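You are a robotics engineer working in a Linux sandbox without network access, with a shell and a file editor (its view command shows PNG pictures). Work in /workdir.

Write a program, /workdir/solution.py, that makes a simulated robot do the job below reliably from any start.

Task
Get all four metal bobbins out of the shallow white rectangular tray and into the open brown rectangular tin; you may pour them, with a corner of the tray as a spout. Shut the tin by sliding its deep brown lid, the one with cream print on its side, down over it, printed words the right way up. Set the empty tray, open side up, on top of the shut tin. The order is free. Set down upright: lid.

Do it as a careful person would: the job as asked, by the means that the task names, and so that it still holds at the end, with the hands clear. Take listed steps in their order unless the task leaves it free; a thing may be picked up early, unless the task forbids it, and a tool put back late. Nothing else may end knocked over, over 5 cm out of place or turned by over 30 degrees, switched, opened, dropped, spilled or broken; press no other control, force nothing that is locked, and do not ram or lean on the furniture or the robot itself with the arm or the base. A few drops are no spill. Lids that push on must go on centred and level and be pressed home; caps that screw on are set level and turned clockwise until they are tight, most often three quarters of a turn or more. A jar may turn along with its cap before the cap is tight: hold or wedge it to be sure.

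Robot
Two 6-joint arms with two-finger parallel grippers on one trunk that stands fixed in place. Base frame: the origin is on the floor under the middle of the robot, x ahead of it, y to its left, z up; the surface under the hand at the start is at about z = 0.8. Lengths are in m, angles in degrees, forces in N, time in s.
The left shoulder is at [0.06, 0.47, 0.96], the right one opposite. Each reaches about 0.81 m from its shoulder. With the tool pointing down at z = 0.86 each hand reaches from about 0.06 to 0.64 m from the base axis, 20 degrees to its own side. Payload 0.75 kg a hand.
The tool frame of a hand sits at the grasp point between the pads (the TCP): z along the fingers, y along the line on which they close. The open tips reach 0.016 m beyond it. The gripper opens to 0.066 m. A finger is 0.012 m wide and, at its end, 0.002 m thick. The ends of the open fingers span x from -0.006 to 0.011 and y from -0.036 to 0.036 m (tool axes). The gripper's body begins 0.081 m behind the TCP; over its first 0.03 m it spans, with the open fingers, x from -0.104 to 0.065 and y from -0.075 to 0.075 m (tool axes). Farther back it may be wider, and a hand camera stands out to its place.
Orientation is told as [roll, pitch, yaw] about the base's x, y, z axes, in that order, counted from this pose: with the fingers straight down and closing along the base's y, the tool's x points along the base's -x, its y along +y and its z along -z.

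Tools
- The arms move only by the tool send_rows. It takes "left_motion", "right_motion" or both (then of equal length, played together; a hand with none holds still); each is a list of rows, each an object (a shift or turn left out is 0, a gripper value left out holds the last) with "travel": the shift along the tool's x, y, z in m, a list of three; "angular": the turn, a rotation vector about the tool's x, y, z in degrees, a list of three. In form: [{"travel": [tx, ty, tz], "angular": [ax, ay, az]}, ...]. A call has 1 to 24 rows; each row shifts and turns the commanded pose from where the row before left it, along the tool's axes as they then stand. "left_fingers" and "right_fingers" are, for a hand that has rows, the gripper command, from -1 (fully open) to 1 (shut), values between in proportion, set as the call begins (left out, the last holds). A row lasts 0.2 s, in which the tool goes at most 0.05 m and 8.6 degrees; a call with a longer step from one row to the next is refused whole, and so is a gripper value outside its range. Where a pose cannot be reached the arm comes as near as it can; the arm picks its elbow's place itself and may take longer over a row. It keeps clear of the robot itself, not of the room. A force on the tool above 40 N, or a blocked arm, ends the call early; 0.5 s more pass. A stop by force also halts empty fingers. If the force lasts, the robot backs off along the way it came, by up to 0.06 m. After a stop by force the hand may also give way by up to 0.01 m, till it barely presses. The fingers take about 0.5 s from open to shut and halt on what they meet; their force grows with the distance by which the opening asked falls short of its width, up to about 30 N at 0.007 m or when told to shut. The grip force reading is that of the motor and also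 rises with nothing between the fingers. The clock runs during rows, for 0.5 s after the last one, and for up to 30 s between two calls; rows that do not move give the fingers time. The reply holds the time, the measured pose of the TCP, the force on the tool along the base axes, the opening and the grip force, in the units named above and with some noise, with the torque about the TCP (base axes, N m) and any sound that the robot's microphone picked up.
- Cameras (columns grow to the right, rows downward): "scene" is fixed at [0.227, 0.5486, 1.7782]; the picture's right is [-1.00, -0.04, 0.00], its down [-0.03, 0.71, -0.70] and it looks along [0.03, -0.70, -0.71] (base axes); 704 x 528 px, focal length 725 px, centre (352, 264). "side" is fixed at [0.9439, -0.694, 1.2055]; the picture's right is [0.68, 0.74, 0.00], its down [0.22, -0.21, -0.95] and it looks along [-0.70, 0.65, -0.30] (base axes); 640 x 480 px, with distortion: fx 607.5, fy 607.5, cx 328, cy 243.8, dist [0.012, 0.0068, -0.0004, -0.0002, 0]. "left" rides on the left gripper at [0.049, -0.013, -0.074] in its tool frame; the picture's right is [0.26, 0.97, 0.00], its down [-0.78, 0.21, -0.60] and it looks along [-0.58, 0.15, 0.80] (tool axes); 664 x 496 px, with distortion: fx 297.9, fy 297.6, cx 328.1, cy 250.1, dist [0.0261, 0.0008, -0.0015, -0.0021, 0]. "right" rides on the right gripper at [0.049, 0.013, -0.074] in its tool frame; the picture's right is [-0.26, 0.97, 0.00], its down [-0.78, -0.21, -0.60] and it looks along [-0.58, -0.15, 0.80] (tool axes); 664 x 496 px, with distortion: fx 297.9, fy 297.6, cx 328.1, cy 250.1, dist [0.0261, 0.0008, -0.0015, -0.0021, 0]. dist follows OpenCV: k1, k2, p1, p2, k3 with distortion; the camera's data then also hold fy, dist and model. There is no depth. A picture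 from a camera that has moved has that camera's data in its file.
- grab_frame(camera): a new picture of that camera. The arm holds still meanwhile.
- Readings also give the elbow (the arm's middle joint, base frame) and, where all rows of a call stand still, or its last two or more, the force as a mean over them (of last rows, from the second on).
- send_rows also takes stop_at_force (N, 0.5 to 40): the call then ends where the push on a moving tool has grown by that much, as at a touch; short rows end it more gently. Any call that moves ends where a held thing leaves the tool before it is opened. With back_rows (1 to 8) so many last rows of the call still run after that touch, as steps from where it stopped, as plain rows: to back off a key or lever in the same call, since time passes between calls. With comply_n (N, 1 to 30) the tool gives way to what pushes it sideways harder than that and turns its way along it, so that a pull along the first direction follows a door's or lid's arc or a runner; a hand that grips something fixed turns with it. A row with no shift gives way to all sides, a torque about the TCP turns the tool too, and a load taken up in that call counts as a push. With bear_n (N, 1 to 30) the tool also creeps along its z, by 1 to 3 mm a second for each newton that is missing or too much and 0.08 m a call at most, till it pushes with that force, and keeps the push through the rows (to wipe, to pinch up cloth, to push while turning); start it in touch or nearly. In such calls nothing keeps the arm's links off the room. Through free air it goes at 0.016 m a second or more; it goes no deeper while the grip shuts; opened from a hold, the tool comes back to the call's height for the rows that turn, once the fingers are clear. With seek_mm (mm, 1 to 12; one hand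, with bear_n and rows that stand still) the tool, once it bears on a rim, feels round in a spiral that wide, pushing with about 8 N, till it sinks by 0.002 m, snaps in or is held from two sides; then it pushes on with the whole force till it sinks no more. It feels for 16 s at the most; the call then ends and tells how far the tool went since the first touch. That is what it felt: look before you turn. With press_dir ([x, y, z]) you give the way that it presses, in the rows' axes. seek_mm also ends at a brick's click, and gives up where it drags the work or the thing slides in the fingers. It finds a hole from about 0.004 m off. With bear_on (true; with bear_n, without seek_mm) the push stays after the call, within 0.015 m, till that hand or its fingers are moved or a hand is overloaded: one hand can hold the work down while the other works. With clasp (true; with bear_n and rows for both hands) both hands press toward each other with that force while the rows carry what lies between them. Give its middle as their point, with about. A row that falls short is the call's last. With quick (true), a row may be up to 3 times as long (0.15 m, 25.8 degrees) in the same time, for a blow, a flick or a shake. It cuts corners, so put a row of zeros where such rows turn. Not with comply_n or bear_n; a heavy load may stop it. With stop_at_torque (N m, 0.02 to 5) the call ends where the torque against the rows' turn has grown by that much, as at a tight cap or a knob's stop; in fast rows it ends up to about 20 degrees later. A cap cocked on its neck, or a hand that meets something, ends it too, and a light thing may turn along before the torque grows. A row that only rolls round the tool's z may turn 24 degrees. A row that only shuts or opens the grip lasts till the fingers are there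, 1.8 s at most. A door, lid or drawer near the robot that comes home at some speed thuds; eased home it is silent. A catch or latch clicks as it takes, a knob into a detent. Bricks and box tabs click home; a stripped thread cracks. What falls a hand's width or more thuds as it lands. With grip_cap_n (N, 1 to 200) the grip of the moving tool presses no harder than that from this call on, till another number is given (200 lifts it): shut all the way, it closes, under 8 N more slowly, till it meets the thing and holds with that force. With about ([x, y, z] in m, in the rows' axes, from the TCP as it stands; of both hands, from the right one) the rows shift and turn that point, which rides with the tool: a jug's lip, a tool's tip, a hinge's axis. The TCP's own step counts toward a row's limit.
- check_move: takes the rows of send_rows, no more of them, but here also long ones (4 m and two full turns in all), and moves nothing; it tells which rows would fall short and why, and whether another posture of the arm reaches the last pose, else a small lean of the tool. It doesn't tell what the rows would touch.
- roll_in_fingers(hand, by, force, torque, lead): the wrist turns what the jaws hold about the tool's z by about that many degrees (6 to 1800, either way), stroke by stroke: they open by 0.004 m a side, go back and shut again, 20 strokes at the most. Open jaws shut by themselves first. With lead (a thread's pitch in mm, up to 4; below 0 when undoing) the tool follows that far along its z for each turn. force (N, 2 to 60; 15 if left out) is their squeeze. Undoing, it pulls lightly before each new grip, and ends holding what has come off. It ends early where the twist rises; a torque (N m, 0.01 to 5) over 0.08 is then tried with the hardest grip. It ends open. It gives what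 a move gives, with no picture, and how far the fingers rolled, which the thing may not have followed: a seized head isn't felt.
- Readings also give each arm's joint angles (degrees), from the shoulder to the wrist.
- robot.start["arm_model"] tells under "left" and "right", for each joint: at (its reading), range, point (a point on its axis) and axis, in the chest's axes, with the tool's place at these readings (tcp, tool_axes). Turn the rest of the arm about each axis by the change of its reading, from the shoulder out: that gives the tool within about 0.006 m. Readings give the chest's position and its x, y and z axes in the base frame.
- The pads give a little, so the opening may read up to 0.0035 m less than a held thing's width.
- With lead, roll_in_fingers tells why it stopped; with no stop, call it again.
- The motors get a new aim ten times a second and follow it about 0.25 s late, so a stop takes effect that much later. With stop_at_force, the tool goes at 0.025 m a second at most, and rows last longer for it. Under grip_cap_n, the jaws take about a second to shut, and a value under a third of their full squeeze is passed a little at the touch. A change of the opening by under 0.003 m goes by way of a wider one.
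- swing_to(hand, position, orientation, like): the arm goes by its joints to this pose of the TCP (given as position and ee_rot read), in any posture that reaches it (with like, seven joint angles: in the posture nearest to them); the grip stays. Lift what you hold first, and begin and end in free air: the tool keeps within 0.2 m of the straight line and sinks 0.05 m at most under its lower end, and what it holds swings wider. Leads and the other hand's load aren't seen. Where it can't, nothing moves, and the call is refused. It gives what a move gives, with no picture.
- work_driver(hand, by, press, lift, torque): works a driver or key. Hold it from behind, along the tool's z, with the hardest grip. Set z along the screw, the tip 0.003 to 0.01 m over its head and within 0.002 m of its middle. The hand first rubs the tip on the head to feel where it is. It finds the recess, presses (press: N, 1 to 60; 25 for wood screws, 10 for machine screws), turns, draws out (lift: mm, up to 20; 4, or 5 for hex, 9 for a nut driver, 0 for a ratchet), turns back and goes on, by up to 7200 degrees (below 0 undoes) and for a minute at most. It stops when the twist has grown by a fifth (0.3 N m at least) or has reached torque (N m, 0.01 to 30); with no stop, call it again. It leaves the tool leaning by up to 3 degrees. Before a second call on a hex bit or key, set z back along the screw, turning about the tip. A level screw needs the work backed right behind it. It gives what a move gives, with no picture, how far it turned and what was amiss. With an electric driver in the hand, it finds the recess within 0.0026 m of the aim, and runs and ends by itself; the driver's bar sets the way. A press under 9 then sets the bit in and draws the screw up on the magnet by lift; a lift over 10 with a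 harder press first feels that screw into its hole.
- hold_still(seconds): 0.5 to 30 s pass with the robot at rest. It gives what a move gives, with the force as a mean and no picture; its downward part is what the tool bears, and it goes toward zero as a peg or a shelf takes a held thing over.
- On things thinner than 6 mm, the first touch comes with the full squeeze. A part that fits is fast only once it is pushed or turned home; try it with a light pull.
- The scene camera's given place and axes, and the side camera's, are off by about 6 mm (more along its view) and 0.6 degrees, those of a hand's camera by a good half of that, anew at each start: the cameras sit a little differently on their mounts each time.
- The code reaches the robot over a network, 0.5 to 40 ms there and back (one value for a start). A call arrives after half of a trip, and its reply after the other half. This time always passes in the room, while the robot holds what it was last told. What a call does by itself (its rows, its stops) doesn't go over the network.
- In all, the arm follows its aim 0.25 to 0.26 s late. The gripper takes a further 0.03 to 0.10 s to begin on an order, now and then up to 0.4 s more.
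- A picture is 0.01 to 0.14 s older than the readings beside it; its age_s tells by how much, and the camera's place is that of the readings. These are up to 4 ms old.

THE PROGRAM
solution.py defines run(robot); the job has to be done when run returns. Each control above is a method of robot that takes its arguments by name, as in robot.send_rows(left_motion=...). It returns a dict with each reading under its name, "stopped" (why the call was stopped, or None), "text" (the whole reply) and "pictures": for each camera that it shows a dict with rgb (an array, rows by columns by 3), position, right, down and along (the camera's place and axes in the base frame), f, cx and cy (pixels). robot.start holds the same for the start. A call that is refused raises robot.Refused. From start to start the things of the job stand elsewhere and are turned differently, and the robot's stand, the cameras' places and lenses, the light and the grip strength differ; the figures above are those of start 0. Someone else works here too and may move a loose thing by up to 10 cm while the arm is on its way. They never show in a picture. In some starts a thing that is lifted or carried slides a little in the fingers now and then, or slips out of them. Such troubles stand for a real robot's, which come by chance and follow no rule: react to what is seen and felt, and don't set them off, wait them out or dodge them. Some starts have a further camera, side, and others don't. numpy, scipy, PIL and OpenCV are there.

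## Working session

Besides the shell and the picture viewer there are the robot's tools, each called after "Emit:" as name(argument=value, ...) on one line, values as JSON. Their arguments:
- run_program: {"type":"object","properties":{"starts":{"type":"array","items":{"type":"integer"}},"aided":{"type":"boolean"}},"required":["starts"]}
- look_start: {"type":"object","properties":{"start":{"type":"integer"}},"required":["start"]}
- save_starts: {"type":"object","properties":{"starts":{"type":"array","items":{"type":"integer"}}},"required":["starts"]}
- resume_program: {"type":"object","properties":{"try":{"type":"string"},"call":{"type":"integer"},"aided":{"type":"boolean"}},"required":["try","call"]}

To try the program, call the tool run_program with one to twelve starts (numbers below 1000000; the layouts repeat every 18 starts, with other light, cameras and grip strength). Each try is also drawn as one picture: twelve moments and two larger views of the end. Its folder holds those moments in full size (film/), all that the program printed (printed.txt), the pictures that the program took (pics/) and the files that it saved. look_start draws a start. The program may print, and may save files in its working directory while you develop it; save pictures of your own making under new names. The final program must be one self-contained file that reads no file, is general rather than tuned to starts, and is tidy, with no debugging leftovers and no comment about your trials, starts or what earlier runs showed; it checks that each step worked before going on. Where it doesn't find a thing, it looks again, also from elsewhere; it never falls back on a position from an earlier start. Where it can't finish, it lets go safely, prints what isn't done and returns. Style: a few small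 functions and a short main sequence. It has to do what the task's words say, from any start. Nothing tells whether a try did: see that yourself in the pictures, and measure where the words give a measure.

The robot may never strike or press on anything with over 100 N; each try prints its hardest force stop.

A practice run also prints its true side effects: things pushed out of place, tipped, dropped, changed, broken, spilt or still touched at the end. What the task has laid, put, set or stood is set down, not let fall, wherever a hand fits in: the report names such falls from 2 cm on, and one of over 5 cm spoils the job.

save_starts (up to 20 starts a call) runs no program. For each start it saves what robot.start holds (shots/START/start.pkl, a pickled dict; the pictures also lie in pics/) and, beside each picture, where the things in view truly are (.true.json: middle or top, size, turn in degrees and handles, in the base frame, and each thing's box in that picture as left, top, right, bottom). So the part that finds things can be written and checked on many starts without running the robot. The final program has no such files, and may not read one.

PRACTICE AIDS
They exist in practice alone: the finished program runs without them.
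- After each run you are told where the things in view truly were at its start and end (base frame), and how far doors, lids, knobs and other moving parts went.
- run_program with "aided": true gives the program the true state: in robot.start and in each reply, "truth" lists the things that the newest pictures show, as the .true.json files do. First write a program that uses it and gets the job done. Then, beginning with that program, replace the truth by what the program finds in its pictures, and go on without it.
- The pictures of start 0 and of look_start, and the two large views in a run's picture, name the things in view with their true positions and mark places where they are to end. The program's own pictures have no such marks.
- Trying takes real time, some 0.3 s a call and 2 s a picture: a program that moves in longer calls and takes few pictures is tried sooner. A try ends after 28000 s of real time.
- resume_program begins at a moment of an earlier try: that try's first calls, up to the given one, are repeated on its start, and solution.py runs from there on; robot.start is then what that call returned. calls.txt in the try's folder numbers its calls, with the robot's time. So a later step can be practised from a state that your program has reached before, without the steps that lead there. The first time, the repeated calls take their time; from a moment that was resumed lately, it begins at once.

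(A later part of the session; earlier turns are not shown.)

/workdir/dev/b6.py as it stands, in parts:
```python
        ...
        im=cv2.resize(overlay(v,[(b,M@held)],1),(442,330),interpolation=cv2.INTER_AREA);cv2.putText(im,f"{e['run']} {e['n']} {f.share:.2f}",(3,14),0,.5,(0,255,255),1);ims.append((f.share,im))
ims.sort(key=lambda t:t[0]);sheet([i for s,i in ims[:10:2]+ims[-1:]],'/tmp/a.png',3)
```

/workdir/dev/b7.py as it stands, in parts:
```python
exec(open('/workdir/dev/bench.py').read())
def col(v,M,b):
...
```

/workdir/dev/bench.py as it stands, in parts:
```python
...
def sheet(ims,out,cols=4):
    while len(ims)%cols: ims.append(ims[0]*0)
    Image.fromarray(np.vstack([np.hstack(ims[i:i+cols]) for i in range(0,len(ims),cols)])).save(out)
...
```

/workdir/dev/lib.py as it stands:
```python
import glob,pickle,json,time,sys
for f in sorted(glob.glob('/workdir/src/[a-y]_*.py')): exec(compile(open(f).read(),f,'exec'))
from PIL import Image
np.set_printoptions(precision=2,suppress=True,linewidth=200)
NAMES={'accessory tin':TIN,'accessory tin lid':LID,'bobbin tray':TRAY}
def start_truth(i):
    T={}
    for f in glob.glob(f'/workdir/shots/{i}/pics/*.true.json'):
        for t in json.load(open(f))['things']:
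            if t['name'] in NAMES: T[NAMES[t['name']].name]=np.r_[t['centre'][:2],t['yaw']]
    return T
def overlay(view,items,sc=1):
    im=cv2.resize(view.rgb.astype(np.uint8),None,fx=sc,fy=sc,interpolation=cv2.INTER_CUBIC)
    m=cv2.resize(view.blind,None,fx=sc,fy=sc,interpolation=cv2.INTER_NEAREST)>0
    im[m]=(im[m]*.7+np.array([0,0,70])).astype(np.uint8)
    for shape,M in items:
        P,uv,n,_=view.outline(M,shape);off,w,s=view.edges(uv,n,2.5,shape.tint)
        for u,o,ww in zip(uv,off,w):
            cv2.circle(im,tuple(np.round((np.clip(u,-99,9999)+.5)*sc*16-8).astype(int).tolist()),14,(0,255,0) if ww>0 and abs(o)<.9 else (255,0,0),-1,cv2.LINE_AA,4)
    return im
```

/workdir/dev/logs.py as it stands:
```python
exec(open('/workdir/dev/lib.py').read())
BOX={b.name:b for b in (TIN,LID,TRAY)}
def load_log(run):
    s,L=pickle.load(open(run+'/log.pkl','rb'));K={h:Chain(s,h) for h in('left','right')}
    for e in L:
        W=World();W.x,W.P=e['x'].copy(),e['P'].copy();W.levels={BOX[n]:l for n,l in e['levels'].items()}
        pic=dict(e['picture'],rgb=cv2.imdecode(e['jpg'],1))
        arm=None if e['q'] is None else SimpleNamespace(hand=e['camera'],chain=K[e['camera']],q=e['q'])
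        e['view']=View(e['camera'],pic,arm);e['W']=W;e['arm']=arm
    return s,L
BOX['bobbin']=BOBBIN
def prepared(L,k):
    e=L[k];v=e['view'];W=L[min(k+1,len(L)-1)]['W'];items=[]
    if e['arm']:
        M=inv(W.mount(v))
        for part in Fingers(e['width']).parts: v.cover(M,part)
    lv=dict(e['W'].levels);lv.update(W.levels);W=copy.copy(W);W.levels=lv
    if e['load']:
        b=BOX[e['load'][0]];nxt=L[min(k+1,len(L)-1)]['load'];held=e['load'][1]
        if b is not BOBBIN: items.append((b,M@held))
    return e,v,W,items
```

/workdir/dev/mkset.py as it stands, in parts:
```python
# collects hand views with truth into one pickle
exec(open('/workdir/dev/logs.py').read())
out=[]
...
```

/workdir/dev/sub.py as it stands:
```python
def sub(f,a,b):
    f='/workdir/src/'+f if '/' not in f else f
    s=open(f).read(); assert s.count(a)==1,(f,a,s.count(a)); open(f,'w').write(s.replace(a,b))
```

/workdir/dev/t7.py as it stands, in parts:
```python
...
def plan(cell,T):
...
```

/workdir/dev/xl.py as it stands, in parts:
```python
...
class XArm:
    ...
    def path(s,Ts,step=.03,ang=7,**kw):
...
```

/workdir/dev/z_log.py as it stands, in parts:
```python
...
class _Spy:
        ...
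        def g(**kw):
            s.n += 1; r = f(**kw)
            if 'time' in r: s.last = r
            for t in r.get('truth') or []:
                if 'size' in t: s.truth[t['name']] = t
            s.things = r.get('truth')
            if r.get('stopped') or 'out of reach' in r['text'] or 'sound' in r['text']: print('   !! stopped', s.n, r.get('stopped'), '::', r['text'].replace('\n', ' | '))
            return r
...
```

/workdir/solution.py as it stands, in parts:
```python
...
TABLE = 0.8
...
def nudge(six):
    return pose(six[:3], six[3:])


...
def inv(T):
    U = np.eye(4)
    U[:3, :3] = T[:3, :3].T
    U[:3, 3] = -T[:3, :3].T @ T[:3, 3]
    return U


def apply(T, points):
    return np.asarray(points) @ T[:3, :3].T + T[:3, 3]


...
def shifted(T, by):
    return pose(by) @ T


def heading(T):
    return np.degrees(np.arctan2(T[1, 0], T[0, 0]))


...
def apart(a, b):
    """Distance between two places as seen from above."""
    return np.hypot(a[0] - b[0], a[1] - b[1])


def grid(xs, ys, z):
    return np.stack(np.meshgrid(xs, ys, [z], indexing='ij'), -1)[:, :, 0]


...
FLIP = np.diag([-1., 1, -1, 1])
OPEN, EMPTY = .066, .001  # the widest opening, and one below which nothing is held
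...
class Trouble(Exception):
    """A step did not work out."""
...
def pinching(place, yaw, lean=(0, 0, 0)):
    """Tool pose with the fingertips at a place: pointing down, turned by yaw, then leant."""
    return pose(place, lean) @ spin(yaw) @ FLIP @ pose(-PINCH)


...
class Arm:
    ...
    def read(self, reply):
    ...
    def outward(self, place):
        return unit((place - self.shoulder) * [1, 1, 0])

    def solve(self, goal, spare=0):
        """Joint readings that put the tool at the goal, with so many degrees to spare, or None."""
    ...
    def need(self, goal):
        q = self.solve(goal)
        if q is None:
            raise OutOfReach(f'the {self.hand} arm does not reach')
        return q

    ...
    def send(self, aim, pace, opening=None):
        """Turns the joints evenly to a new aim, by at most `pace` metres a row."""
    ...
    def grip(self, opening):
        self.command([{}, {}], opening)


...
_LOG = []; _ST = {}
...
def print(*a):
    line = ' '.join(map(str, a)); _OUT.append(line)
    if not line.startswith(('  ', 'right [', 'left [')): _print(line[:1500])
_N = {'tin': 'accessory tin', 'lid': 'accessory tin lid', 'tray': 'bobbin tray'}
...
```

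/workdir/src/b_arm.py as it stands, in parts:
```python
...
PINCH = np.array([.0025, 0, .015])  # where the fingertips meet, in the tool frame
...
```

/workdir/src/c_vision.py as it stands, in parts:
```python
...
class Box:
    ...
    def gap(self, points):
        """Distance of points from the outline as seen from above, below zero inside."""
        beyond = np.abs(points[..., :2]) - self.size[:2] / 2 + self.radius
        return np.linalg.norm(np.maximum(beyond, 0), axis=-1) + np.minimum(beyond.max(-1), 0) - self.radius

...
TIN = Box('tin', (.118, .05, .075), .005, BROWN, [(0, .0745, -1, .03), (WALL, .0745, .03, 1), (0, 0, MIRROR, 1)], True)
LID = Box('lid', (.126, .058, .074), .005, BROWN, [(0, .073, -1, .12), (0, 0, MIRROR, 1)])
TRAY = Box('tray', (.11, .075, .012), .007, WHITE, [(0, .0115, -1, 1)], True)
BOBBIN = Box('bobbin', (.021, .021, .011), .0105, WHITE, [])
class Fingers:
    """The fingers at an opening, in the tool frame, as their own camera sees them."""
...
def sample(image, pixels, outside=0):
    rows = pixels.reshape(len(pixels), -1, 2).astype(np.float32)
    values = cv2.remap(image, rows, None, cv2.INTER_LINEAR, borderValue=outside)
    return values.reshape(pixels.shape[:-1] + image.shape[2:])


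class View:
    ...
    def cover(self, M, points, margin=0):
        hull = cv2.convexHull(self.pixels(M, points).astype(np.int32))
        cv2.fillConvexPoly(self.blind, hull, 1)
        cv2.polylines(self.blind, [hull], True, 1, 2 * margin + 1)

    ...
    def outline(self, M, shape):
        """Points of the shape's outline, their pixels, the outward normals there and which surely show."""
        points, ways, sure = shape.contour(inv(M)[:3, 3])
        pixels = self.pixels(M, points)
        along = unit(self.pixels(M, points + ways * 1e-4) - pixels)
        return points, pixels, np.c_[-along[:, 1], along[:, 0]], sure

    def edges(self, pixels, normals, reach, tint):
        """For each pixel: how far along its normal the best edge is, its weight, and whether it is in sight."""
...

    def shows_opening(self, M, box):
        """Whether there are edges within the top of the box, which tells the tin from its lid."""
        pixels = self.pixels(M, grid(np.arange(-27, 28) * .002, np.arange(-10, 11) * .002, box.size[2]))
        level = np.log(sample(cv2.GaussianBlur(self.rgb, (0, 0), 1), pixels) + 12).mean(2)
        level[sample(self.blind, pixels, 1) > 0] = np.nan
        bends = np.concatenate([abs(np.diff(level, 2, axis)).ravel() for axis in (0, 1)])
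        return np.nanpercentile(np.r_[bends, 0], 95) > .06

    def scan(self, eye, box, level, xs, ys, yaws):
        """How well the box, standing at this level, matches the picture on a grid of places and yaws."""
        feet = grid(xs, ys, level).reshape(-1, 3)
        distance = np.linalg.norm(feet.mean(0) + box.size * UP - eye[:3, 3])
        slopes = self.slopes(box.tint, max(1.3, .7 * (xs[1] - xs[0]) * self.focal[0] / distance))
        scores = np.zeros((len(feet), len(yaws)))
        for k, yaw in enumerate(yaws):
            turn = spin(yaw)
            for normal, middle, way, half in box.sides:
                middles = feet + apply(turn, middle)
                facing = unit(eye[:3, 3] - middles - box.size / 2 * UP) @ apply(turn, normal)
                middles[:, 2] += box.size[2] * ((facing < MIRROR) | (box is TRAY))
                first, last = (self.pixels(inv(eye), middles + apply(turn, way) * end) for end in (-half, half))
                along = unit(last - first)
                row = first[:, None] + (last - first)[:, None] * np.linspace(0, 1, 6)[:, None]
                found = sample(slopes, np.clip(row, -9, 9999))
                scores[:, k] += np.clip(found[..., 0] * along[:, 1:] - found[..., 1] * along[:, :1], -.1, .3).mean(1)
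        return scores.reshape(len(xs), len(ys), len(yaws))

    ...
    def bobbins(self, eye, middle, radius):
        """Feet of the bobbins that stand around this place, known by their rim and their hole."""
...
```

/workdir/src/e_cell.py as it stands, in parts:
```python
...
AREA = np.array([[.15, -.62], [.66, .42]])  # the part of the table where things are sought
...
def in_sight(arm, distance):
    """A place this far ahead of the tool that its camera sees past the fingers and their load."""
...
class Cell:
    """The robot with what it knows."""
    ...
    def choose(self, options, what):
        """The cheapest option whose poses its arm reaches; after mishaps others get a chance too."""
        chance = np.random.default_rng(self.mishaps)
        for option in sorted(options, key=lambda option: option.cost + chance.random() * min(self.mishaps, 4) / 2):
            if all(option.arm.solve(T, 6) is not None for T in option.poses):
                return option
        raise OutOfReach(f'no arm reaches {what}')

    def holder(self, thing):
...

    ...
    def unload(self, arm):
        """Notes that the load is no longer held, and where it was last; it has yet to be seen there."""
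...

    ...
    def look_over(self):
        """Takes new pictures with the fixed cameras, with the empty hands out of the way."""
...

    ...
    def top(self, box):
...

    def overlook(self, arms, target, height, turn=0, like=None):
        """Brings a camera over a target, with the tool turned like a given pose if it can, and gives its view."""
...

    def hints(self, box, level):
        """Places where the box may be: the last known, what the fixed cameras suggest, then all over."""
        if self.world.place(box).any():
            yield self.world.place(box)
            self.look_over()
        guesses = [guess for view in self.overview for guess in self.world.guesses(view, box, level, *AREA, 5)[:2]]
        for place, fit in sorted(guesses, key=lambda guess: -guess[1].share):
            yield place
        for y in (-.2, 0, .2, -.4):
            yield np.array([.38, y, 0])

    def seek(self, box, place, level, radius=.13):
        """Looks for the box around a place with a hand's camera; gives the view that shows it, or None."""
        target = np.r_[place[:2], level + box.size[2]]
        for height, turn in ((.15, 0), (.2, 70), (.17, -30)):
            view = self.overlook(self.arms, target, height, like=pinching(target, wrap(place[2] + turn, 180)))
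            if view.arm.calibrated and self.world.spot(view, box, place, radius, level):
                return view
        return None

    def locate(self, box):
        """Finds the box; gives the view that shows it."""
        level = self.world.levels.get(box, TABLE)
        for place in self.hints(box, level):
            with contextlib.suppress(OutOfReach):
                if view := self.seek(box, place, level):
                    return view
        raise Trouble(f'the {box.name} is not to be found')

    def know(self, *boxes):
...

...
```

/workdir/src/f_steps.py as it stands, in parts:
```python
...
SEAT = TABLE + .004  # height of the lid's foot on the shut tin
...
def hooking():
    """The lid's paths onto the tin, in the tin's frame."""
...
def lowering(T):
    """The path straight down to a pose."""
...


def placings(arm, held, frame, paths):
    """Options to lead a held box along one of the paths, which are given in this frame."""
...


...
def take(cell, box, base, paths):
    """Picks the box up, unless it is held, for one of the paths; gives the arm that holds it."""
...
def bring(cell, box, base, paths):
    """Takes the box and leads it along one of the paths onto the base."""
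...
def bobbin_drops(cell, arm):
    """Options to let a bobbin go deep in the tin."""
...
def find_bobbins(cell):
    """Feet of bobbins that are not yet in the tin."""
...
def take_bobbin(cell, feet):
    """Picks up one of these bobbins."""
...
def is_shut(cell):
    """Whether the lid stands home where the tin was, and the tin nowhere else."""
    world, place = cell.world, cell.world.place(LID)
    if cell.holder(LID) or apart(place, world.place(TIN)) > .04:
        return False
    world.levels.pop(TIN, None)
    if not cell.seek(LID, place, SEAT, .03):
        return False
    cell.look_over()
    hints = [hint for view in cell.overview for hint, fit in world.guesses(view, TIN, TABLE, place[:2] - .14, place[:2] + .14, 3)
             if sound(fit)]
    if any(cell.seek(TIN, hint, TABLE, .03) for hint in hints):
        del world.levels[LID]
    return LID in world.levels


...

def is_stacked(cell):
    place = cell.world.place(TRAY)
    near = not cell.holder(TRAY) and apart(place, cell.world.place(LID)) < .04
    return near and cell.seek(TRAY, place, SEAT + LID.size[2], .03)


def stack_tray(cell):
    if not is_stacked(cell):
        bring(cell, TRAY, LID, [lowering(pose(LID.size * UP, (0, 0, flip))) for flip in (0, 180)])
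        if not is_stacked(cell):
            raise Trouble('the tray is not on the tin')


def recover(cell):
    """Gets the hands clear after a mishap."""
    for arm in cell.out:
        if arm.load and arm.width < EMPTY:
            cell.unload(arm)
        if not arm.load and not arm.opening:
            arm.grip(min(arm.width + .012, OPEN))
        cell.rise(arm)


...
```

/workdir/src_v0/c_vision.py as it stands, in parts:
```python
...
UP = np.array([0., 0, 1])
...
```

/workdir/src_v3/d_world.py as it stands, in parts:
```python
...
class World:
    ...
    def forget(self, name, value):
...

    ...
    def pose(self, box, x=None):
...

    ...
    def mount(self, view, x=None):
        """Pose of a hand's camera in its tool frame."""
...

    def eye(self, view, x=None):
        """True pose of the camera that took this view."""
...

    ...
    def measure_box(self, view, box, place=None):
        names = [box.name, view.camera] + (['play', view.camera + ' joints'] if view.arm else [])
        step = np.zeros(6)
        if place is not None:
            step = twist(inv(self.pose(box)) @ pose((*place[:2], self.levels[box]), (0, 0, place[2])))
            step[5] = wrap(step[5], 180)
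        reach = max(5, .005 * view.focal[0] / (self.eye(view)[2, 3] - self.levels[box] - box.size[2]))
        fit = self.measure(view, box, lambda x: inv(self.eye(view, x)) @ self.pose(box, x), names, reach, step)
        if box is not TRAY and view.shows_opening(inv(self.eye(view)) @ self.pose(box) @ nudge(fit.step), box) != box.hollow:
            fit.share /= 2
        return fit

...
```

```bash
cd /workdir; cat > /tmp/ed3.py <<'EOF'
exec(open('/workdir/dev/sub.py').read())
s=open('/workdir/src/c_vision.py').read()
i,j=s.index("    def shows_opening("),s.index("    def scan(")
s=s[:i]+'''    def resembles(self, M, box):
        """Whether the top is white for the tray, brown and smooth for the lid, brown with edges for the tin."""
        pixels = self.pixels(M, grid(np.arange(-27, 28) * .002, np.arange(-10, 11) * .002, box.size[2]))
        level = np.log(sample(cv2.GaussianBlur(self.rgb, (0, 0), 1), pixels) + 12)
        level[sample(self.blind, pixels, 1) > 0] = np.nan
        red, green, blue = np.nanmedian(np.vstack([*level, np.zeros(3)]), 0)
        if box is TRAY:
            return abs(red - green) < .18 and abs(green - blue) < .3
        bends = np.concatenate([abs(np.diff(level.mean(2), 2, axis)).ravel() for axis in (0, 1)])
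        return red >= green and (np.nanpercentile(np.r_[bends, 0], 95) > .06) == box.hollow

'''+s[j:]
open('/workdir/src/c_vision.py','w').write(s)
sub('d_world.py',"if box is not TRAY and view.shows_opening(inv(self.eye(view)) @ self.pose(box) @ nudge(fit.step), box) != box.hollow:","if not view.resembles(inv(self.eye(view)) @ self.pose(box) @ nudge(fit.step), box):")
s=open('/workdir/src/e_cell.py').read()
i,j=s.index("    def hints("),s.index("    def seek(")
s=s[:i]+'''    def hints(self, box):
        """Places and levels where the box may be: as last known, on another, as the fixed cameras suggest, all over."""
        last, level = self.world.place(box), self.world.levels.get(box, TABLE)
        if last.any():
            yield last, level
            yield from [(np.r_[self.top(other)[:2], last[2]], self.top(other)[2])
                        for other in self.world.levels if other not in (box, TRAY)]
            self.look_over()
        level = level if level < TABLE + .01 else TABLE
        guesses = [guess for view in self.overview for guess in self.world.guesses(view, box, level, *AREA, 5)[:2]]
        for place, fit in sorted(guesses, key=lambda guess: -guess[1].share):
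            yield place, level
        for y in (-.2, 0, .2, -.4):
            yield np.array([.38, y, 0]), level

'''+s[j:]
open('/workdir/src/e_cell.py','w').write(s)
sub('e_cell.py','''        level = self.world.levels.get(box, TABLE)
        for place in self.hints(box, level):
''','''        for place, level in self.hints(box):
''')
sub('f_steps.py','''    if not cell.seek(LID, place, SEAT, .03):
        return False
''','''    if not cell.seek(LID, place, SEAT, .03):
        world.levels[TIN] = TABLE
        return False
''')
s=open('/workdir/src/f_steps.py').read()
i,j=s.index("def is_stacked("),s.index("def recover(")
s=s[:i]+'''def stack_tray(cell):
    bring(cell, TRAY, LID, [lowering(pose(LID.size * UP, (0, 0, flip))) for flip in (0, 180)])
    on_top = cell.seek(TRAY, cell.world.place(TRAY), cell.top(LID)[2], .03)
    if not on_top or LID.gap(apply(inv(cell.world.pose(LID)), cell.top(TRAY))) > -.012:
        raise Trouble('the tray is not squarely on the tin')


'''+s[j:]
open('/workdir/src/f_steps.py','w').write(s)
EOF
python3 /tmp/ed3.py
cat > dev/sab1.py <<'EOF'


def _truth(cell, name):
    cell.look_over()
    return [t for t in _ST['spy'].things or [] if t['name'].endswith(name)]
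def _drop(cell, arm, goal, part):
    """opens the fingers on the way to goal"""
    q = arm.need(goal); mid = arm.aim + (q - arm.aim) * part; thing = arm.load
    arm.send(mid, .025); T = arm.pose() @ arm.held
    cell.unload(arm)
    if part < 1: arm.send(q, .025, OPEN)
    else: arm.grip(OPEN)
    cell.robot.hold_still(seconds=2)
    print('DROP', thing.name, 'from', T[:3, 3].round(3).tolist(), 'part', round(part, 2)); return T
def _view_pose(cell, arm, box, like, h):
    T = shifted(like, cell.top(box) - apply(like, in_sight(arm, h)))
    return T if arm.solve(T) is not None else shifted(T, -.06 * arm.outward(T[:3, 3]))
def _sab(robot):
    cell = Cell(robot); rng = np.random.default_rng(int(abs(robot.start['left_position'][0]) * 1e4)); cell.know(LID, TIN); seen = []
    for k in range(4):
        try:
            feet = find_bobbins(cell)
            if not feet: break
            take_bobbin(cell, feet); arm = cell.holder(BOBBIN)
            T = _drop(cell, arm, _view_pose(cell, arm, TIN, cell.choose(bobbin_drops(cell, arm), '').poses[0], .095), [.75, .55, .35, .05][k] + rng.random() * .15)
            B = _truth(cell, ' bobbin'); print('  ->', [(t['centre'], t['tilt']) for t in B]); _print('  ->', [(t['centre'], t['tilt']) for t in B])
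            for t in B:
                c = np.array(t['centre'])
                if c[2] > .7 and TIN.gap(apply(inv(cell.world.pose(TIN)), c)) > 0 and (c[2] > .811 or TRAY.gap(apply(inv(cell.world.pose(TRAY)), c)) > 0) and all(apart(c, o) > .01 for o in seen):
                    seen.append(c)
                    for h, turn, off in ((.17, 0, .05), (.1, 70, 0)):
                        with contextlib.suppress(OutOfReach): cell.overlook(cell.arms, c + rng.normal(size=3) * [off, off, 0], h, turn); _LOG[-1]['stray'] = c
        except Trouble as e: print(e); recover(cell)
    for box, base, paths in ((TRAY, TIN, [lowering(pose(LID.size * UP, (0, 0, flip))) for flip in (0, 180)]), (LID, TIN, list(hooking()))):
        for part in (1, .2 + rng.random() * .6, .2 + rng.random() * .6):
            try:
                arm = take(cell, box, base, paths); plan = cell.choose(placings(arm, arm.held, cell.world.pose(base), paths), '')
                like = pinching(cell.top(base), heading(plan.poses[1] @ FLIP))
                _drop(cell, arm, _view_pose(cell, arm, base, like, .125), part)
                B = _truth(cell, _N[box.name]); _print('  ->', [(t['centre'], t['tilt']) for t in B])
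                if B and B[0]['tilt'] > 5: break
            except Trouble as e: print(e); recover(cell)
_run = _sab
EOF
sh dev/build.sh; cat dev/sab1.py >> solution.py; python3 -m py_compile solution.py
```

```text
1279 solution.py
```

Emit:
run_program(starts=[144,146,149,151,154,158], aided=true)

```text
start 144: the program ran to its end; ended at 287 s after 179 calls; force stops 0; side effects: bobbin tray tipped; bobbin tray was dropped, not set down; spares tin lid was dropped, not set down; picture: runs/015_start144/film.png
truly, at the start (base frame, m): full bobbin middle [0.363, -0.077, 0.809], turned -90.0 degrees; accessory tin middle [0.324, -0.233, 0.837], turned -105.0 degrees; empty bobbin middle [0.363, -0.127, 0.809], turned -90.0 degrees; empty bobbin middle [0.397, -0.127, 0.809], turned -90.0 degrees; full bobbin middle [0.397, -0.077, 0.809], turned -90.0 degrees; accessory tin lid middle [0.358, -0.46, 0.837], turned -109.0 degrees; bobbin tray middle [0.38, -0.102, 0.806], turned -90.0 degrees; folding knee lever arm middle [0.701, 0.578, 0.851], turned to -0.0 degrees (shut 0.0, open 80.0); hand wheel middle [0.81, 0.534, 1.037], turned to 0.0 degrees (shut 0.0, open 360.0); repair ticket middle [0.734, 0.365, 0.801]; knee lever middle [0.556, 0.578, 0.657], turned to -0.0 degrees (shut 0.0, open 12.0)
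truly, at the end (base frame, m): full bobbin middle [0.378, -0.304, 0.805], turned -127.0 degrees; accessory tin middle [0.324, -0.233, 0.837], turned -105.0 degrees; empty bobbin middle [0.428, -0.334, 0.805], turned -90.0 degrees; full bobbin middle [0.326, -0.193, 0.809], turned -106.0 degrees; accessory tin lid middle [0.507, -0.152, 0.83], turned 8.0 degrees; bobbin tray middle [0.435, -0.276, 0.812], turned -119.0 degrees; leather panel middle [0.57, -0.4, 0.801], turned -87.0 degrees; leather wax tin middle [0.56, -0.55, 0.811], turned -90.0 degrees
truly, parts that move: folding knee lever arm turns from 0 (shut) to 80 (open) degrees: -0 at the start, -0 to -0 on the way, -0 at the end; hand wheel turns from 0 (shut) to 360 (open) degrees: 0 at the start, 0 to 0 on the way, 0 at the end; knee lever turns from 0 (shut) to 12 (open) degrees: -0 at the start, -0 to -0 on the way, -0 at the end
DROP bobbin from [0.344, -0.192, 0.94] part 0.78
  -> [([0.362, -0.08, 0.809], 0), ([0.362, -0.132, 0.809], 0), ([0.396, -0.131, 0.809], 0), ([0.326, -0.193, 0.809], 180)]
DROP bobbin from [0.352, -0.191, 0.933] part 0.65
  -> [([0.364, -0.087, 0.809], 0), ([0.364, -0.139, 0.809], 0), ([0.3, -0.18, 0.805], 180), ([0.326, -0.193, 0.809], 180)]
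DROP bobbin from [0.347, -0.153, 0.927] part 0.5
  -> [([0.353, -0.157, 0.817], 19), ([0.364, -0.139, 0.809], 0), ([0.3, -0.18, 0.805], 180), ([0.326, -0.193, 0.809], 180)]
DROP bobbin from [0.358, -0.142, 0.904] part 0.1
  -> [([0.349, -0.164, 0.817], 0), ([0.386, -0.127, 0.815], 90), ([0.3, -0.18, 0.805], 180), ([0.326, -0.193, 0.809], 180)]
DROP tray from [0.427, -0.243, 0.969] part 1
  -> [([0.434, -0.249, 0.806], 0)]
DROP tray from [0.389, -0.221, 0.922] part 0.21
  -> [([0.433, -0.274, 0.812], 174)]
DROP lid from [0.443, -0.253, 0.937] part 1
  -> [([0.507, -0.152, 0.83], 92)]
real 511 cpu 49 calls 179

start 146: the program ran to its end; ended at 297 s after 181 calls; force stops 0; side effects: bobbin tray tipped; spares tin lid is still touched; bobbin tray was dropped, not set down; picture: runs/015_start146/film.png
truly, at the start (base frame, m): full bobbin middle [0.363, 0.263, 0.809], turned -90.0 degrees; accessory tin middle [0.298, 0.047, 0.837], turned 100.0 degrees; empty bobbin middle [0.363, 0.213, 0.809], turned -90.0 degrees; empty bobbin middle [0.397, 0.213, 0.809], turned -90.0 degrees; full bobbin middle [0.397, 0.263, 0.809], turned -90.0 degrees; accessory tin lid middle [0.482, -0.124, 0.837], turned 78.0 degrees; bobbin tray middle [0.38, 0.238, 0.806], turned -90.0 degrees
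truly, at the end (base frame, m): full bobbin middle [0.317, 0.074, 0.88], turned -66.0 degrees; accessory tin middle [0.298, 0.047, 0.837], turned 100.0 degrees; empty bobbin middle [0.196, 0.011, 0.057], turned 92.0 degrees; empty bobbin middle [0.336, 0.104, 0.805], turned -72.0 degrees; full bobbin middle [0.377, 0.15, 0.805], turned -65.0 degrees; accessory tin lid middle [0.479, -0.126, 0.94], turned 78.0 degrees; bobbin tray middle [0.193, 0.037, 0.061], turned -67.0 degrees; leather panel middle [0.57, -0.3, 0.801], turned -87.0 degrees; nail brush middle [0.72, -0.28, 0.817], turned -85.0 degrees; leather wax tin middle [0.56, -0.45, 0.811], turned -90.0 degrees; leather strap middle [0.58, 0.363, 0.801], turned -86.0 degrees; dip dish middle [0.72, -0.42, 0.815], turned -90.0 degrees; leather strap middle [0.575, 0.303, 0.801], turned -95.0 degrees; heavy thread spool middle [0.67, 0.203, 0.822], turned -90.0 degrees; leather tab middle [0.56, 0.243, 0.801], turned -83.0 degrees; desk lamp plug middle [0.885, -0.06, 0.845], turned -90.0 degrees
DROP bobbin from [0.309, 0.066, 0.949] part 0.87
  -> [([0.317, 0.074, 0.88], 0), ([0.362, 0.214, 0.809], 0), ([0.396, 0.214, 0.809], 0), ([0.396, 0.264, 0.809], 0)]
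DROP bobbin from [0.334, 0.089, 0.941] part 0.68
  -> [([0.317, 0.074, 0.88], 0), ([0.361, 0.214, 0.809], 0), ([0.336, 0.104, 0.805], 0), ([0.395, 0.264, 0.809], 0)]
DROP bobbin from [0.371, 0.166, 0.931] part 0.4
  -> [([0.317, 0.074, 0.88], 0), ([0.359, 0.216, 0.809], 0), ([0.336, 0.104, 0.805], 0), ([0.377, 0.15, 0.805], 0)]
DROP bobbin from [0.349, 0.196, 0.911] part 0.09
  -> [([0.317, 0.074, 0.88], 0), ([0.357, 0.201, 0.809], 0), ([0.336, 0.104, 0.805], 0), ([0.377, 0.15, 0.805], 0)]
DROP tray from [0.404, 0.055, 0.982] part 1
  -> [([0.406, 0.059, 0.806], 0)]
DROP tray from [0.253, 0.013, 0.951] part 0.74
  -> [([0.193, 0.037, 0.061], 171)]
the right arm does not reach
the right arm does not reach
the right arm does not reach
real 503 cpu 51 calls 181

start 149: the program ran to its end; ended at 262 s after 153 calls; force stops 0; side effects: bobbin tray is still touched; spares tin lid was dropped, not set down; picture: runs/015_start149/film.png
truly, at the start (base frame, m): full bobbin middle [0.363, 0.226, 0.809], turned -90.0 degrees; accessory tin middle [0.365, -0.013, 0.837], turned -28.0 degrees; empty bobbin middle [0.363, 0.176, 0.809], turned -90.0 degrees; empty bobbin middle [0.397, 0.176, 0.809], turned -90.0 degrees; full bobbin middle [0.397, 0.226, 0.809], turned -90.0 degrees; accessory tin lid middle [0.441, -0.279, 0.837], turned -17.0 degrees; bobbin tray middle [0.38, 0.201, 0.806], turned -90.0 degrees; leather tab middle [0.56, 0.206, 0.801], turned -83.0 degrees; leather strap middle [0.575, 0.266, 0.801], turned -95.0 degrees; leather strap middle [0.58, 0.326, 0.801], turned -86.0 degrees; heavy thread spool middle [0.67, 0.166, 0.822], turned -90.0 degrees
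truly, at the end (base frame, m): full bobbin middle [0.352, 0.123, 0.805], turned -157.0 degrees; accessory tin middle [0.365, -0.013, 0.837], turned -28.0 degrees; empty bobbin middle [0.36, 0.119, 0.816], turned -132.0 degrees; empty bobbin middle [0.353, 0.432, 1.095], turned -100.0 degrees; full bobbin middle [0.36, 0.086, 0.805], turned -171.0 degrees; accessory tin lid middle [0.248, -0.249, 0.837], turned -14.0 degrees; bobbin tray middle [0.334, 0.47, 1.091], turned -90.0 degrees; leather wax tin middle [0.56, -0.5, 0.811], turned -90.0 degrees; leather panel middle [0.57, -0.35, 0.801], turned -87.0 degrees; leather strap middle [0.58, 0.326, 0.801], turned -86.0 degrees; leather strap middle [0.575, 0.266, 0.801], turned -95.0 degrees; sponge middle [0.57, -0.63, 0.816]; leather tab middle [0.56, 0.206, 0.801], turned -83.0 degrees
DROP bobbin from [0.361, 0.081, 0.948] part 0.77
  -> [([0.362, 0.227, 0.809], 0), ([0.362, 0.177, 0.809], 0), ([0.396, 0.177, 0.809], 0), ([0.36, 0.086, 0.805], 0)]
DROP bobbin from [0.364, 0.121, 0.942] part 0.57
  -> [([0.352, 0.123, 0.805], 0), ([0.361, 0.178, 0.809], 0), ([0.395, 0.178, 0.809], 0), ([0.36, 0.086, 0.805], 0)]
DROP bobbin from [0.359, 0.124, 0.935] part 0.41
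  -> [([0.352, 0.123, 0.805], 0), ([0.36, 0.119, 0.816], 0), ([0.393, 0.179, 0.809], 0), ([0.36, 0.086, 0.805], 0)]
DROP bobbin from [0.39, 0.172, 0.913] part 0.08
  -> [([0.352, 0.123, 0.805], 0), ([0.36, 0.119, 0.816], 0), ([0.392, 0.168, 0.809], 0), ([0.36, 0.086, 0.805], 0)]
the left arm does not reach
the left arm does not reach
the left arm does not reach
DROP lid from [0.316, -0.13, 0.924] part 1
  -> [([0.248, -0.249, 0.837], 180)]
real 490 cpu 45 calls 153

start 151: the program ran to its end; ended at 275 s after 156 calls; force stops 0; side effects: spares tin lid is still touched; bobbin tray is still touched; picture: runs/015_start151/film.png
truly, at the start (base frame, m): full bobbin middle [0.293, 0.135, 0.809], turned -90.0 degrees; accessory tin middle [0.421, 0.003, 0.837], turned -110.0 degrees; empty bobbin middle [0.293, 0.085, 0.809], turned -90.0 degrees; empty bobbin middle [0.327, 0.085, 0.809], turned -90.0 degrees; full bobbin middle [0.327, 0.135, 0.809], turned -90.0 degrees; accessory tin lid middle [0.392, -0.233, 0.837], turned 134.0 degrees; bobbin tray middle [0.31, 0.11, 0.806], turned -90.0 degrees; leather tab middle [0.49, 0.115, 0.801], turned -83.0 degrees; leather strap middle [0.505, 0.175, 0.801], turned -95.0 degrees; leather strap middle [0.51, 0.235, 0.801], turned -86.0 degrees; heavy thread spool middle [0.6, 0.075, 0.822], turned -90.0 degrees; leather panel middle [0.62, -0.35, 0.801], turned -87.0 degrees
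truly, at the end (base frame, m): full bobbin middle [0.35, 0.371, 1.094], turned -90.0 degrees; accessory tin middle [0.421, 0.003, 0.837], turned -110.0 degrees; empty bobbin middle [0.363, 0.01, 0.805], turned 76.0 degrees; empty bobbin middle [0.386, 0.022, 0.805], turned 158.0 degrees; full bobbin middle [0.365, 0.056, 0.805], turned -126.0 degrees; accessory tin lid middle [0.393, -0.234, 0.942], turned 134.0 degrees; bobbin tray middle [0.343, 0.372, 1.092], turned -90.0 degrees; leather panel middle [0.62, -0.35, 0.801], turned -87.0 degrees; leather wax tin middle [0.61, -0.5, 0.811], turned -90.0 degrees; leather tab middle [0.49, 0.115, 0.801], turned -83.0 degrees; heavy thread spool middle [0.6, 0.075, 0.822], turned -90.0 degrees; leather strap middle [0.51, 0.235, 0.801], turned -86.0 degrees; nail brush middle [0.77, -0.33, 0.817], turned -85.0 degrees; leather strap middle [0.505, 0.175, 0.801], turned -95.0 degrees
DROP bobbin from [0.392, 0.039, 0.947] part 0.76
  -> [([0.293, 0.141, 0.809], 0), ([0.294, 0.092, 0.809], 0), ([0.327, 0.091, 0.809], 0), ([0.367, 0.051, 0.805], 180)]
DROP bobbin from [0.366, 0.033, 0.942] part 0.64
  -> [([0.292, 0.143, 0.809], 0), ([0.363, 0.01, 0.805], 180), ([0.326, 0.093, 0.809], 0), ([0.365, 0.056, 0.805], 180)]
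DROP bobbin from [0.365, 0.048, 0.933] part 0.47
  -> [([0.289, 0.138, 0.809], 0), ([0.363, 0.01, 0.805], 180), ([0.386, 0.022, 0.805], 180), ([0.365, 0.056, 0.805], 180)]
DROP bobbin from [0.304, 0.114, 0.924] part 0.16
  -> [([0.311, 0.114, 0.809], 0), ([0.363, 0.01, 0.805], 180), ([0.386, 0.022, 0.805], 180), ([0.365, 0.056, 0.805], 180)]
the left arm does not reach
the left arm does not reach
the left arm does not reach
the right arm does not reach
the right arm does not reach
the right arm does not reach
real 476 cpu 48 calls 156

start 154: the program ran to its end; ended at 247 s after 156 calls; force stops 0; side effects: bobbin tray tipped; spares tin lid on the floor; bobbin on the floor; spares tin lid was dropped, not set down; bobbin tray was dropped, not set down; picture: runs/015_start154/film.png
truly, at the start (base frame, m): full bobbin middle [0.413, -0.017, 0.809], turned -90.0 degrees; accessory tin middle [0.37, -0.166, 0.837], turned 148.0 degrees; empty bobbin middle [0.413, -0.067, 0.809], turned -90.0 degrees; empty bobbin middle [0.447, -0.067, 0.809], turned -90.0 degrees; full bobbin middle [0.447, -0.017, 0.809], turned -90.0 degrees; accessory tin lid middle [0.355, -0.31, 0.837], turned -8.0 degrees; bobbin tray middle [0.43, -0.042, 0.806], turned -90.0 degrees; leather tab middle [0.61, -0.037, 0.801], turned -83.0 degrees; leather strap middle [0.625, 0.023, 0.801], turned -95.0 degrees; leather panel middle [0.62, -0.35, 0.801], turned -87.0 degrees; leather strap middle [0.63, 0.083, 0.801], turned -86.0 degrees
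truly, at the end (base frame, m): full bobbin middle [0.235, -0.143, 0.005], turned -84.0 degrees; accessory tin middle [0.37, -0.165, 0.837], turned 148.0 degrees; empty bobbin middle [0.405, -0.145, 0.805], turned 35.0 degrees; empty bobbin middle [0.46, -0.222, 0.805], turned 176.0 degrees; full bobbin middle [0.321, -0.215, 0.805], turned -32.0 degrees; accessory tin lid middle [0.215, -0.347, 0.037], turned 139.0 degrees; bobbin tray middle [0.33, -0.219, 0.809], turned 147.0 degrees; leather wax tin middle [0.61, -0.5, 0.811], turned -90.0 degrees; leather panel middle [0.62, -0.35, 0.801], turned -87.0 degrees
DROP bobbin from [0.375, -0.148, 0.936] part 0.81
  -> [([0.413, -0.026, 0.809], 0), ([0.405, -0.146, 0.805], 180), ([0.448, -0.08, 0.809], 0), ([0.447, -0.023, 0.809], 0)]
DROP bobbin from [0.394, -0.105, 0.929] part 0.58
  -> [([0.398, -0.1, 0.817], 0), ([0.405, -0.146, 0.805], 180), ([0.448, -0.08, 0.809], 0), ([0.447, -0.023, 0.809], 0)]
DROP bobbin from [0.418, -0.085, 0.921] part 0.43
  -> [([0.399, -0.106, 0.817], 0), ([0.405, -0.146, 0.805], 180), ([0.449, -0.087, 0.809], 0), ([0.423, -0.078, 0.809], 0)]
DROP bobbin from [0.409, -0.095, 0.908] part 0.18
  -> [([0.399, -0.113, 0.817], 0), ([0.405, -0.146, 0.805], 180), ([0.449, -0.094, 0.809], 0), ([0.413, -0.09, 0.809], 0)]
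DROP tray from [0.316, -0.263, 0.976] part 1
  -> [([0.33, -0.234, 0.808], 178)]
DROP lid from [0.304, -0.283, 0.927] part 1
  -> [([0.215, -0.347, 0.037], 180)]
real 458 cpu 46 calls 156

start 158: the program ran to its end; ended at 263 s after 156 calls; force stops 0; side effects: bobbin tray is still touched; bobbin tray was dropped, not set down; spares tin lid was dropped, not set down; bobbin does not stay where it was left; bobbin does not stay where it was left; picture: runs/015_start158/film.png
truly, at the start (base frame, m): full bobbin middle [0.242, 0.185, 0.809], turned -90.0 degrees; accessory tin middle [0.274, 0.004, 0.837], turned 40.0 degrees; empty bobbin middle [0.242, 0.135, 0.809], turned -90.0 degrees; empty bobbin middle [0.276, 0.135, 0.809], turned -90.0 degrees; full bobbin middle [0.276, 0.185, 0.809], turned -90.0 degrees; accessory tin lid middle [0.316, -0.203, 0.837], turned 20.0 degrees; bobbin tray middle [0.259, 0.16, 0.806], turned -90.0 degrees; leather strap middle [0.459, 0.285, 0.801], turned -86.0 degrees; leather strap middle [0.454, 0.225, 0.801], turned -95.0 degrees; leather tab middle [0.439, 0.165, 0.801], turned -83.0 degrees; heavy thread spool middle [0.549, 0.125, 0.822], turned -90.0 degrees
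truly, at the end (base frame, m): full bobbin middle [0.243, -0.078, 0.82], turned 80.0 degrees; accessory tin middle [0.275, 0.006, 0.837], turned 36.0 degrees; empty bobbin middle [0.222, -0.091, 0.824], turned 166.0 degrees; empty bobbin middle [0.285, 0.028, 0.809], turned -123.0 degrees; full bobbin middle [0.287, 0.068, 0.805], turned -110.0 degrees; accessory tin lid middle [0.364, -0.051, 0.829], turned 43.0 degrees; bobbin tray middle [0.196, -0.082, 0.83], turned -136.0 degrees; leather strap middle [0.459, 0.285, 0.801], turned -86.0 degrees; leather wax tin middle [0.56, -0.45, 0.811], turned -90.0 degrees; leather strap middle [0.454, 0.225, 0.801], turned -95.0 degrees; leather panel middle [0.57, -0.3, 0.801], turned -87.0 degrees; sponge middle [0.57, -0.58, 0.816]; leather tab middle [0.439, 0.165, 0.801], turned -83.0 degrees
DROP bobbin from [0.278, 0.024, 0.949] part 0.82
  -> [([0.241, 0.186, 0.809], 0), ([0.241, 0.136, 0.809], 0), ([0.283, 0.026, 0.809], 0), ([0.275, 0.186, 0.809], 0)]
DROP bobbin from [0.286, 0.064, 0.944] part 0.63
  -> [([0.241, 0.186, 0.809], 0), ([0.241, 0.136, 0.809], 0), ([0.283, 0.026, 0.809], 0), ([0.29, 0.064, 0.805], 0)]
DROP bobbin from [0.263, 0.107, 0.937] part 0.4
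  -> [([0.268, 0.109, 0.817], 0), ([0.24, 0.136, 0.809], 0), ([0.283, 0.026, 0.809], 0), ([0.29, 0.064, 0.805], 0)]
DROP bobbin from [0.245, 0.123, 0.919] part 0.09
  -> [([0.267, 0.109, 0.817], 0), ([0.249, 0.124, 0.809], 0), ([0.283, 0.026, 0.809], 0), ([0.29, 0.064, 0.805], 0)]
DROP tray from [0.187, -0.083, 0.981] part 1
  -> [([0.197, -0.08, 0.83], 22)]
DROP lid from [0.357, -0.09, 0.938] part 1
  -> [([0.364, -0.051, 0.829], 90)]
real 510 cpu 48 calls 156
```

```bash
cd /workdir; cat > dev/t18.py <<'EOF'
exec(open('/workdir/dev/lib.py').read())
import re,os
for run in sorted(glob.glob('runs/01[014]_*')):
    if not os.path.exists(run+'/log.pkl'): continue
    s,L=pickle.load(open(run+'/log.pkl','rb'));txt=open(run+('/debug.txt' if os.path.exists(run+'/debug.txt') else '/printed.txt')).read()
    o=''
    for m in re.finditer(r'load (\d+) (\w+) change \[([^\]]*)\]',txt):
        c=np.array(m[3].split(),float);e=next(e for e in L if e['n']==int(m[1]));g=inv(e['load'][1])
        if np.linalg.norm(c[:3])>2.4 or not c.any():
            p=apply(g,PINCH);d=apply(nudge(c*[1e-3,1e-3,1e-3,1,1,1]),p)-p
            o+=f'\n    {m[1]} {m[2]} at pinch {(d*1000).round(1)} rot {c[3:].round(1)} tool z in box {g[:3,2].round(2)}'
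    print(run[5:],o)
EOF
OMP_NUM_THREADS=1 python3 dev/t18.py
```

```text
010_start3 
010_start4 
    164 lid at pinch [-1.1  0.6 -5.6] rot [-0.   0.1 -0.1] tool z in box [ 0.  0. -1.]
    219 tray at pinch [ 0.1 -3.  -6.1] rot [1.1 0.5 0.6] tool z in box [ 0.    0.5  -0.87]
010_start8 
    219 tray at pinch [0. 0. 0.] rot [0. 0. 0.] tool z in box [ 0.  0. -1.]
    221 tray at pinch [0. 0. 0.] rot [0. 0. 0.] tool z in box [ 0.  0. -1.]
011_start109 
    237 tray at pinch [ 0.  -0.2 -3.7] rot [ 2.1 -0.1  0.1] tool z in box [ 0.  0. -1.]
011_start110 
    216 lid at pinch [ 1.1 -0.4 -8.5] rot [ 0.1  1.5 -0.1] tool z in box [ 0.34  0.   -0.94]
    271 tray at pinch [ 4.6 -0.2 -3.3] rot [ 0.7  0.5 -0.2] tool z in box [ 0.  0. -1.]
011_start113 
    210 tray at pinch [ 0.2 -0.5 -3.2] rot [0.8 0.3 0.2] tool z in box [ 0.  0. -1.]
011_start114 
011_start115 
    295 tray at pinch [-3.7  0.2 -5.2] rot [-1.4  0.2 -0.6] tool z in box [ 0.34  0.   -0.94]
011_start117 
    209 tray at pinch [0. 0. 0.] rot [0. 0. 0.] tool z in box [ 0.    0.34 -0.94]
    211 tray at pinch [ 0.1  0.7 -4.6] rot [-0.1  0.4  0.2] tool z in box [ 0.    0.34 -0.94]
011_start118 
    204 tray at pinch [ 5.3 -0.3 -6.8] rot [-1.1  2.4 -0.1] tool z in box [ 0.  0. -1.]
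011_start119 
    168 lid at pinch [-0.2  0.1 -4.3] rot [-0.  -0.1  0.2] tool z in box [ 0. -0. -1.]
011_start120 
    231 tray at pinch [0. 0. 0.] rot [0. 0. 0.] tool z in box [ 0.  0. -1.]
    233 tray at pinch [0. 0. 0.] rot [0. 0. 0.] tool z in box [ 0.  0. -1.]
011_start123 
    209 tray at pinch [0. 0. 0.] rot [0. 0. 0.] tool z in box [ 0.  0. -1.]
    211 tray at pinch [0. 0. 0.] rot [0. 0. 0.] tool z in box [ 0.  0. -1.]
011_start124 
    156 lid at pinch [ 3.6  0.5 -5.2] rot [-0.   0.4 -0.1] tool z in box [ 0.  0. -1.]
    215 tray at pinch [0. 0. 0.] rot [0. 0. 0.] tool z in box [ 0.  0. -1.]
    217 tray at pinch [0. 0. 0.] rot [0. 0. 0.] tool z in box [ 0.  0. -1.]
011_start125 
014_start114 
    223 tray at pinch [-0.  -0.2 -8.1] rot [-2.3  0.5 -0.1] tool z in box [ 0.  0. -1.]
014_start125 
    205 tray at pinch [ 1.1 -0.5 -3.8] rot [ 1.5 -0.5 -0.1] tool z in box [ 0.  0. -1.]
014_start126 
014_start127 
    232 tray at pinch [-0.6 -0.5 -3.9] rot [1.4 0.9 0.1] tool z in box [ 0.   -0.02 -1.  ]
014_start129 
    176 lid at pinch [0. 0. 0.] rot [0. 0. 0.] tool z in box [ 0.5   0.   -0.87]
014_start130 
    214 tray at pinch [-0.9  0.1 -5.7] rot [-1.5  0.6 -0.7] tool z in box [ 0.34  0.   -0.94]
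    216 tray at pinch [ 0.4  0.2 -2.6] rot [-0.3  0.5 -0.1] tool z in box [ 0.35  0.03 -0.94]
014_start132 
    155 lid at pinch [-0.5  0.  -3. ] rot [ 0.   0.  -0.1] tool z in box [ 0. -0. -1.]
    211 tray at pinch [-3.9  0.1  0.2] rot [ 0.  -0.   0.1] tool z in box [ 0.01  0.04 -1.  ]
014_start133 
    164 lid at pinch [ 0.3  0.1 -3.7] rot [-0.   0.3  0. ] tool z in box [ 0.17  0.   -0.99]
    216 tray at pinch [-1.8  0.2 -5.9] rot [-1.8  0.6 -0.6] tool z in box [ 0.34  0.   -0.94]
014_start134 
    215 tray at pinch [-0.1 -1.8 -3.4] rot [-1.  -0.3  0. ] tool z in box [ 0.  0. -1.]
014_start135 
    161 lid at pinch [-1.  -0.1 -6. ] rot [0.  0.7 0. ] tool z in box [ 0.17  0.   -0.99]
    213 tray at pinch [-0.1  0.5 -3.5] rot [-0.5  0.6 -0.1] tool z in box [-0.   -0.34 -0.94]
014_start139 
    154 lid at pinch [ 1.3 -0.9 -2.9] rot [0.  0.8 0.1] tool z in box [ 0.  0. -1.]
    222 tray at pinch [-0.8 -0.1 -4.3] rot [ 0.3 -0.8 -0.1] tool z in box [-0.34  0.   -0.94]
    230 tray at pinch [2.4 0.1 0.7] rot [-0.3 -0.1  0.1] tool z in box [-0.36 -0.01 -0.93]
014_start140 
```

```bash
cd /workdir; cat > dev/t19.py <<'EOF'
exec(open('/workdir/dev/logs.py').read())
rng=np.random.default_rng(0)
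def ev(W,v,b):
    f=W.measure_box(v,b);M=inv(W.eye(v))@W.pose(b);P,u,n,sure=v.outline(M,b);ins=v.edges(u,n,2.5,b.tint)[2]
    return int((ins&sure).sum()),len(f.points)
for run in sorted(glob.glob('runs/014_*')):
    s,L=load_log(run);o=[]
    for k,e in enumerate(L):
        if not e['load']: continue
        b=BOX[e['load'][0]];base={BOBBIN:TIN,LID:TIN,TRAY:LID}[b];prev=L[k-1]
        if not(e.get('release') and b is BOBBIN or b is not BOBBIN and prev['load'] and not e.get('release')): continue
        v=e['view'];W=e['W'];M=inv(W.mount(v));W.forget('play',0)
        for part in Fingers(e['width']).parts: v.cover(M,part)
        nxt=L[k+1]['load'];held=nxt[1] if nxt and nxt[0]==b.name else e['load'][1]
        v.cover(M@held,b.corners,4)
        if b is BOBBIN and len(o)>1: continue
        a=ev(W,v,base);neg=[]
        for i in range(3):
            W2=copy.deepcopy(W);W2.levels=W.levels;ang=rng.random()*7;W2.x[W.slots[base.name][:2]]+=np.array([np.cos(ang),np.sin(ang)])*rng.uniform(.04,.09);neg.append(ev(W2,v,base))
        o.append(f'{b.name} {a} neg {neg}')
    print(run[5:],' | '.join(o).replace(', ',','))
EOF
OMP_NUM_THREADS=1 python3 dev/t19.py
```

```text
014_start114 bobbin (10,33) neg [(25,1),(18,2),(56,6)] | bobbin (11,31) neg [(0,0),(6,2),(30,2)] | lid (0,0) neg [(0,0),(0,0),(0,0)] | tray (0,0) neg [(0,0),(12,0),(28,0)]
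014_start125 bobbin (11,30) neg [(0,0),(44,1),(0,0)] | bobbin (10,27) neg [(7,2),(30,6),(30,8)] | lid (0,0) neg [(22,1),(0,0),(0,0)] | tray (0,0) neg [(21,1),(19,3),(0,0)]
014_start126 bobbin (9,29) neg [(26,1),(21,1),(27,1)] | bobbin (12,32) neg [(24,0),(0,0),(12,0)] | lid (0,0) neg [(0,1),(0,0),(0,0)] | tray (0,0) neg [(0,0),(21,1),(2,2)]
014_start127 bobbin (16,45) neg [(0,0),(31,2),(0,0)] | bobbin (10,32) neg [(27,1),(48,0),(11,4)] | lid (0,0) neg [(18,2),(0,0),(0,0)] | tray (0,20) neg [(2,1),(3,1),(5,0)]
014_start129 bobbin (10,32) neg [(8,4),(11,1),(13,0)] | bobbin (9,26) neg [(39,2),(27,7),(0,0)] | lid (0,0) neg [(0,0),(0,0),(0,0)]
014_start130 bobbin (12,33) neg [(23,0),(3,1),(10,0)] | bobbin (39,61) neg [(30,0),(5,4),(35,13)] | lid (0,0) neg [(0,0),(0,0),(0,0)] | tray (1,1) neg [(0,0),(31,2),(0,0)]
014_start132 bobbin (9,28) neg [(0,0),(3,12),(42,17)] | bobbin (11,28) neg [(0,0),(43,16),(12,0)] | lid (0,0) neg [(0,0),(0,0),(25,0)] | tray (11,14) neg [(0,0),(0,0),(27,1)]
014_start133 bobbin (14,38) neg [(14,0),(45,23),(13,2)] | bobbin (13,36) neg [(27,0),(0,0),(29,3)] | lid (0,0) neg [(0,0),(0,0),(0,0)] | tray (2,1) neg [(0,0),(0,0),(2,0)]
014_start134 bobbin (11,27) neg [(0,0),(25,6),(0,0)] | bobbin (8,24) neg [(12,5),(13,1),(36,1)] | lid (0,0) neg [(0,0),(0,0),(0,0)] | tray (0,0) neg [(0,0),(3,0),(0,1)]
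014_start135 bobbin (17,41) neg [(23,15),(12,0),(12,2)] | bobbin (30,51) neg [(48,0),(11,4),(17,6)] | lid (0,0) neg [(0,0),(0,0),(0,0)] | tray (1,16) neg [(26,1),(2,0),(49,1)]
014_start139 bobbin (9,24) neg [(52,21),(0,0),(0,0)] | bobbin (13,30) neg [(0,0),(20,0),(15,0)] | lid (0,0) neg [(0,0),(0,0),(0,1)] | tray (3,3) neg [(0,0),(30,9),(0,0)]
014_start140 bobbin (13,19) neg [(24,1),(13,0),(14,0)] | bobbin (9,11) neg [(25,2),(9,8),(11,0)] | lid (0,0) neg [(27,0),(0,0),(15,0)] | tray (0,1) neg [(0,0),(14,0),(0,0)]
```

```bash
cd /workdir; cat > dev/t20.py <<'EOF'
exec(open('/workdir/dev/bench.py').read())
ims=[]
for run in sorted(glob.glob('runs/015_*')):
    s,L=load_log(run)
    for k,e in enumerate(L):
        if 'stray' not in e: continue
        v=e['view'];W=e['W'];W.forget('play',0);M=inv(W.mount(v))
        for part in Fingers(e['width']).parts: v.cover(M,part)
        eye=W.eye(v);c=e['stray'];t=time.time();feet=v.bobbins(eye,np.r_[c[:2],TABLE],.12);t=time.time()-t
        true=[np.array(x['centre']) for x in e['things'] if x['name'].endswith(' bobbin')]
        fp=[f for f in feet if min(apart(f,x) for x in true)>.015];d=min([apart(f,c) for f in feet]+[1])
        u=v.pixels(inv(eye),c);im=cv2.resize(cv2.getRectSubPix(v.rgb,(110,110),tuple(np.clip(u,0,[663,495]).tolist())).astype(np.uint8),(150,150))
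        cv2.putText(im,f"{c[2]:.3f} {d*1000:.0f} fp{len(fp)}",(2,12),0,.45,(0,0,255),1);ims.append(im)
        if fp: print(run,e['n'],fp,t)
sheet(ims,'/tmp/a.png',8)
EOF
OMP_NUM_THREADS=1 python3 dev/t20.py
```

```text
(no output)
```

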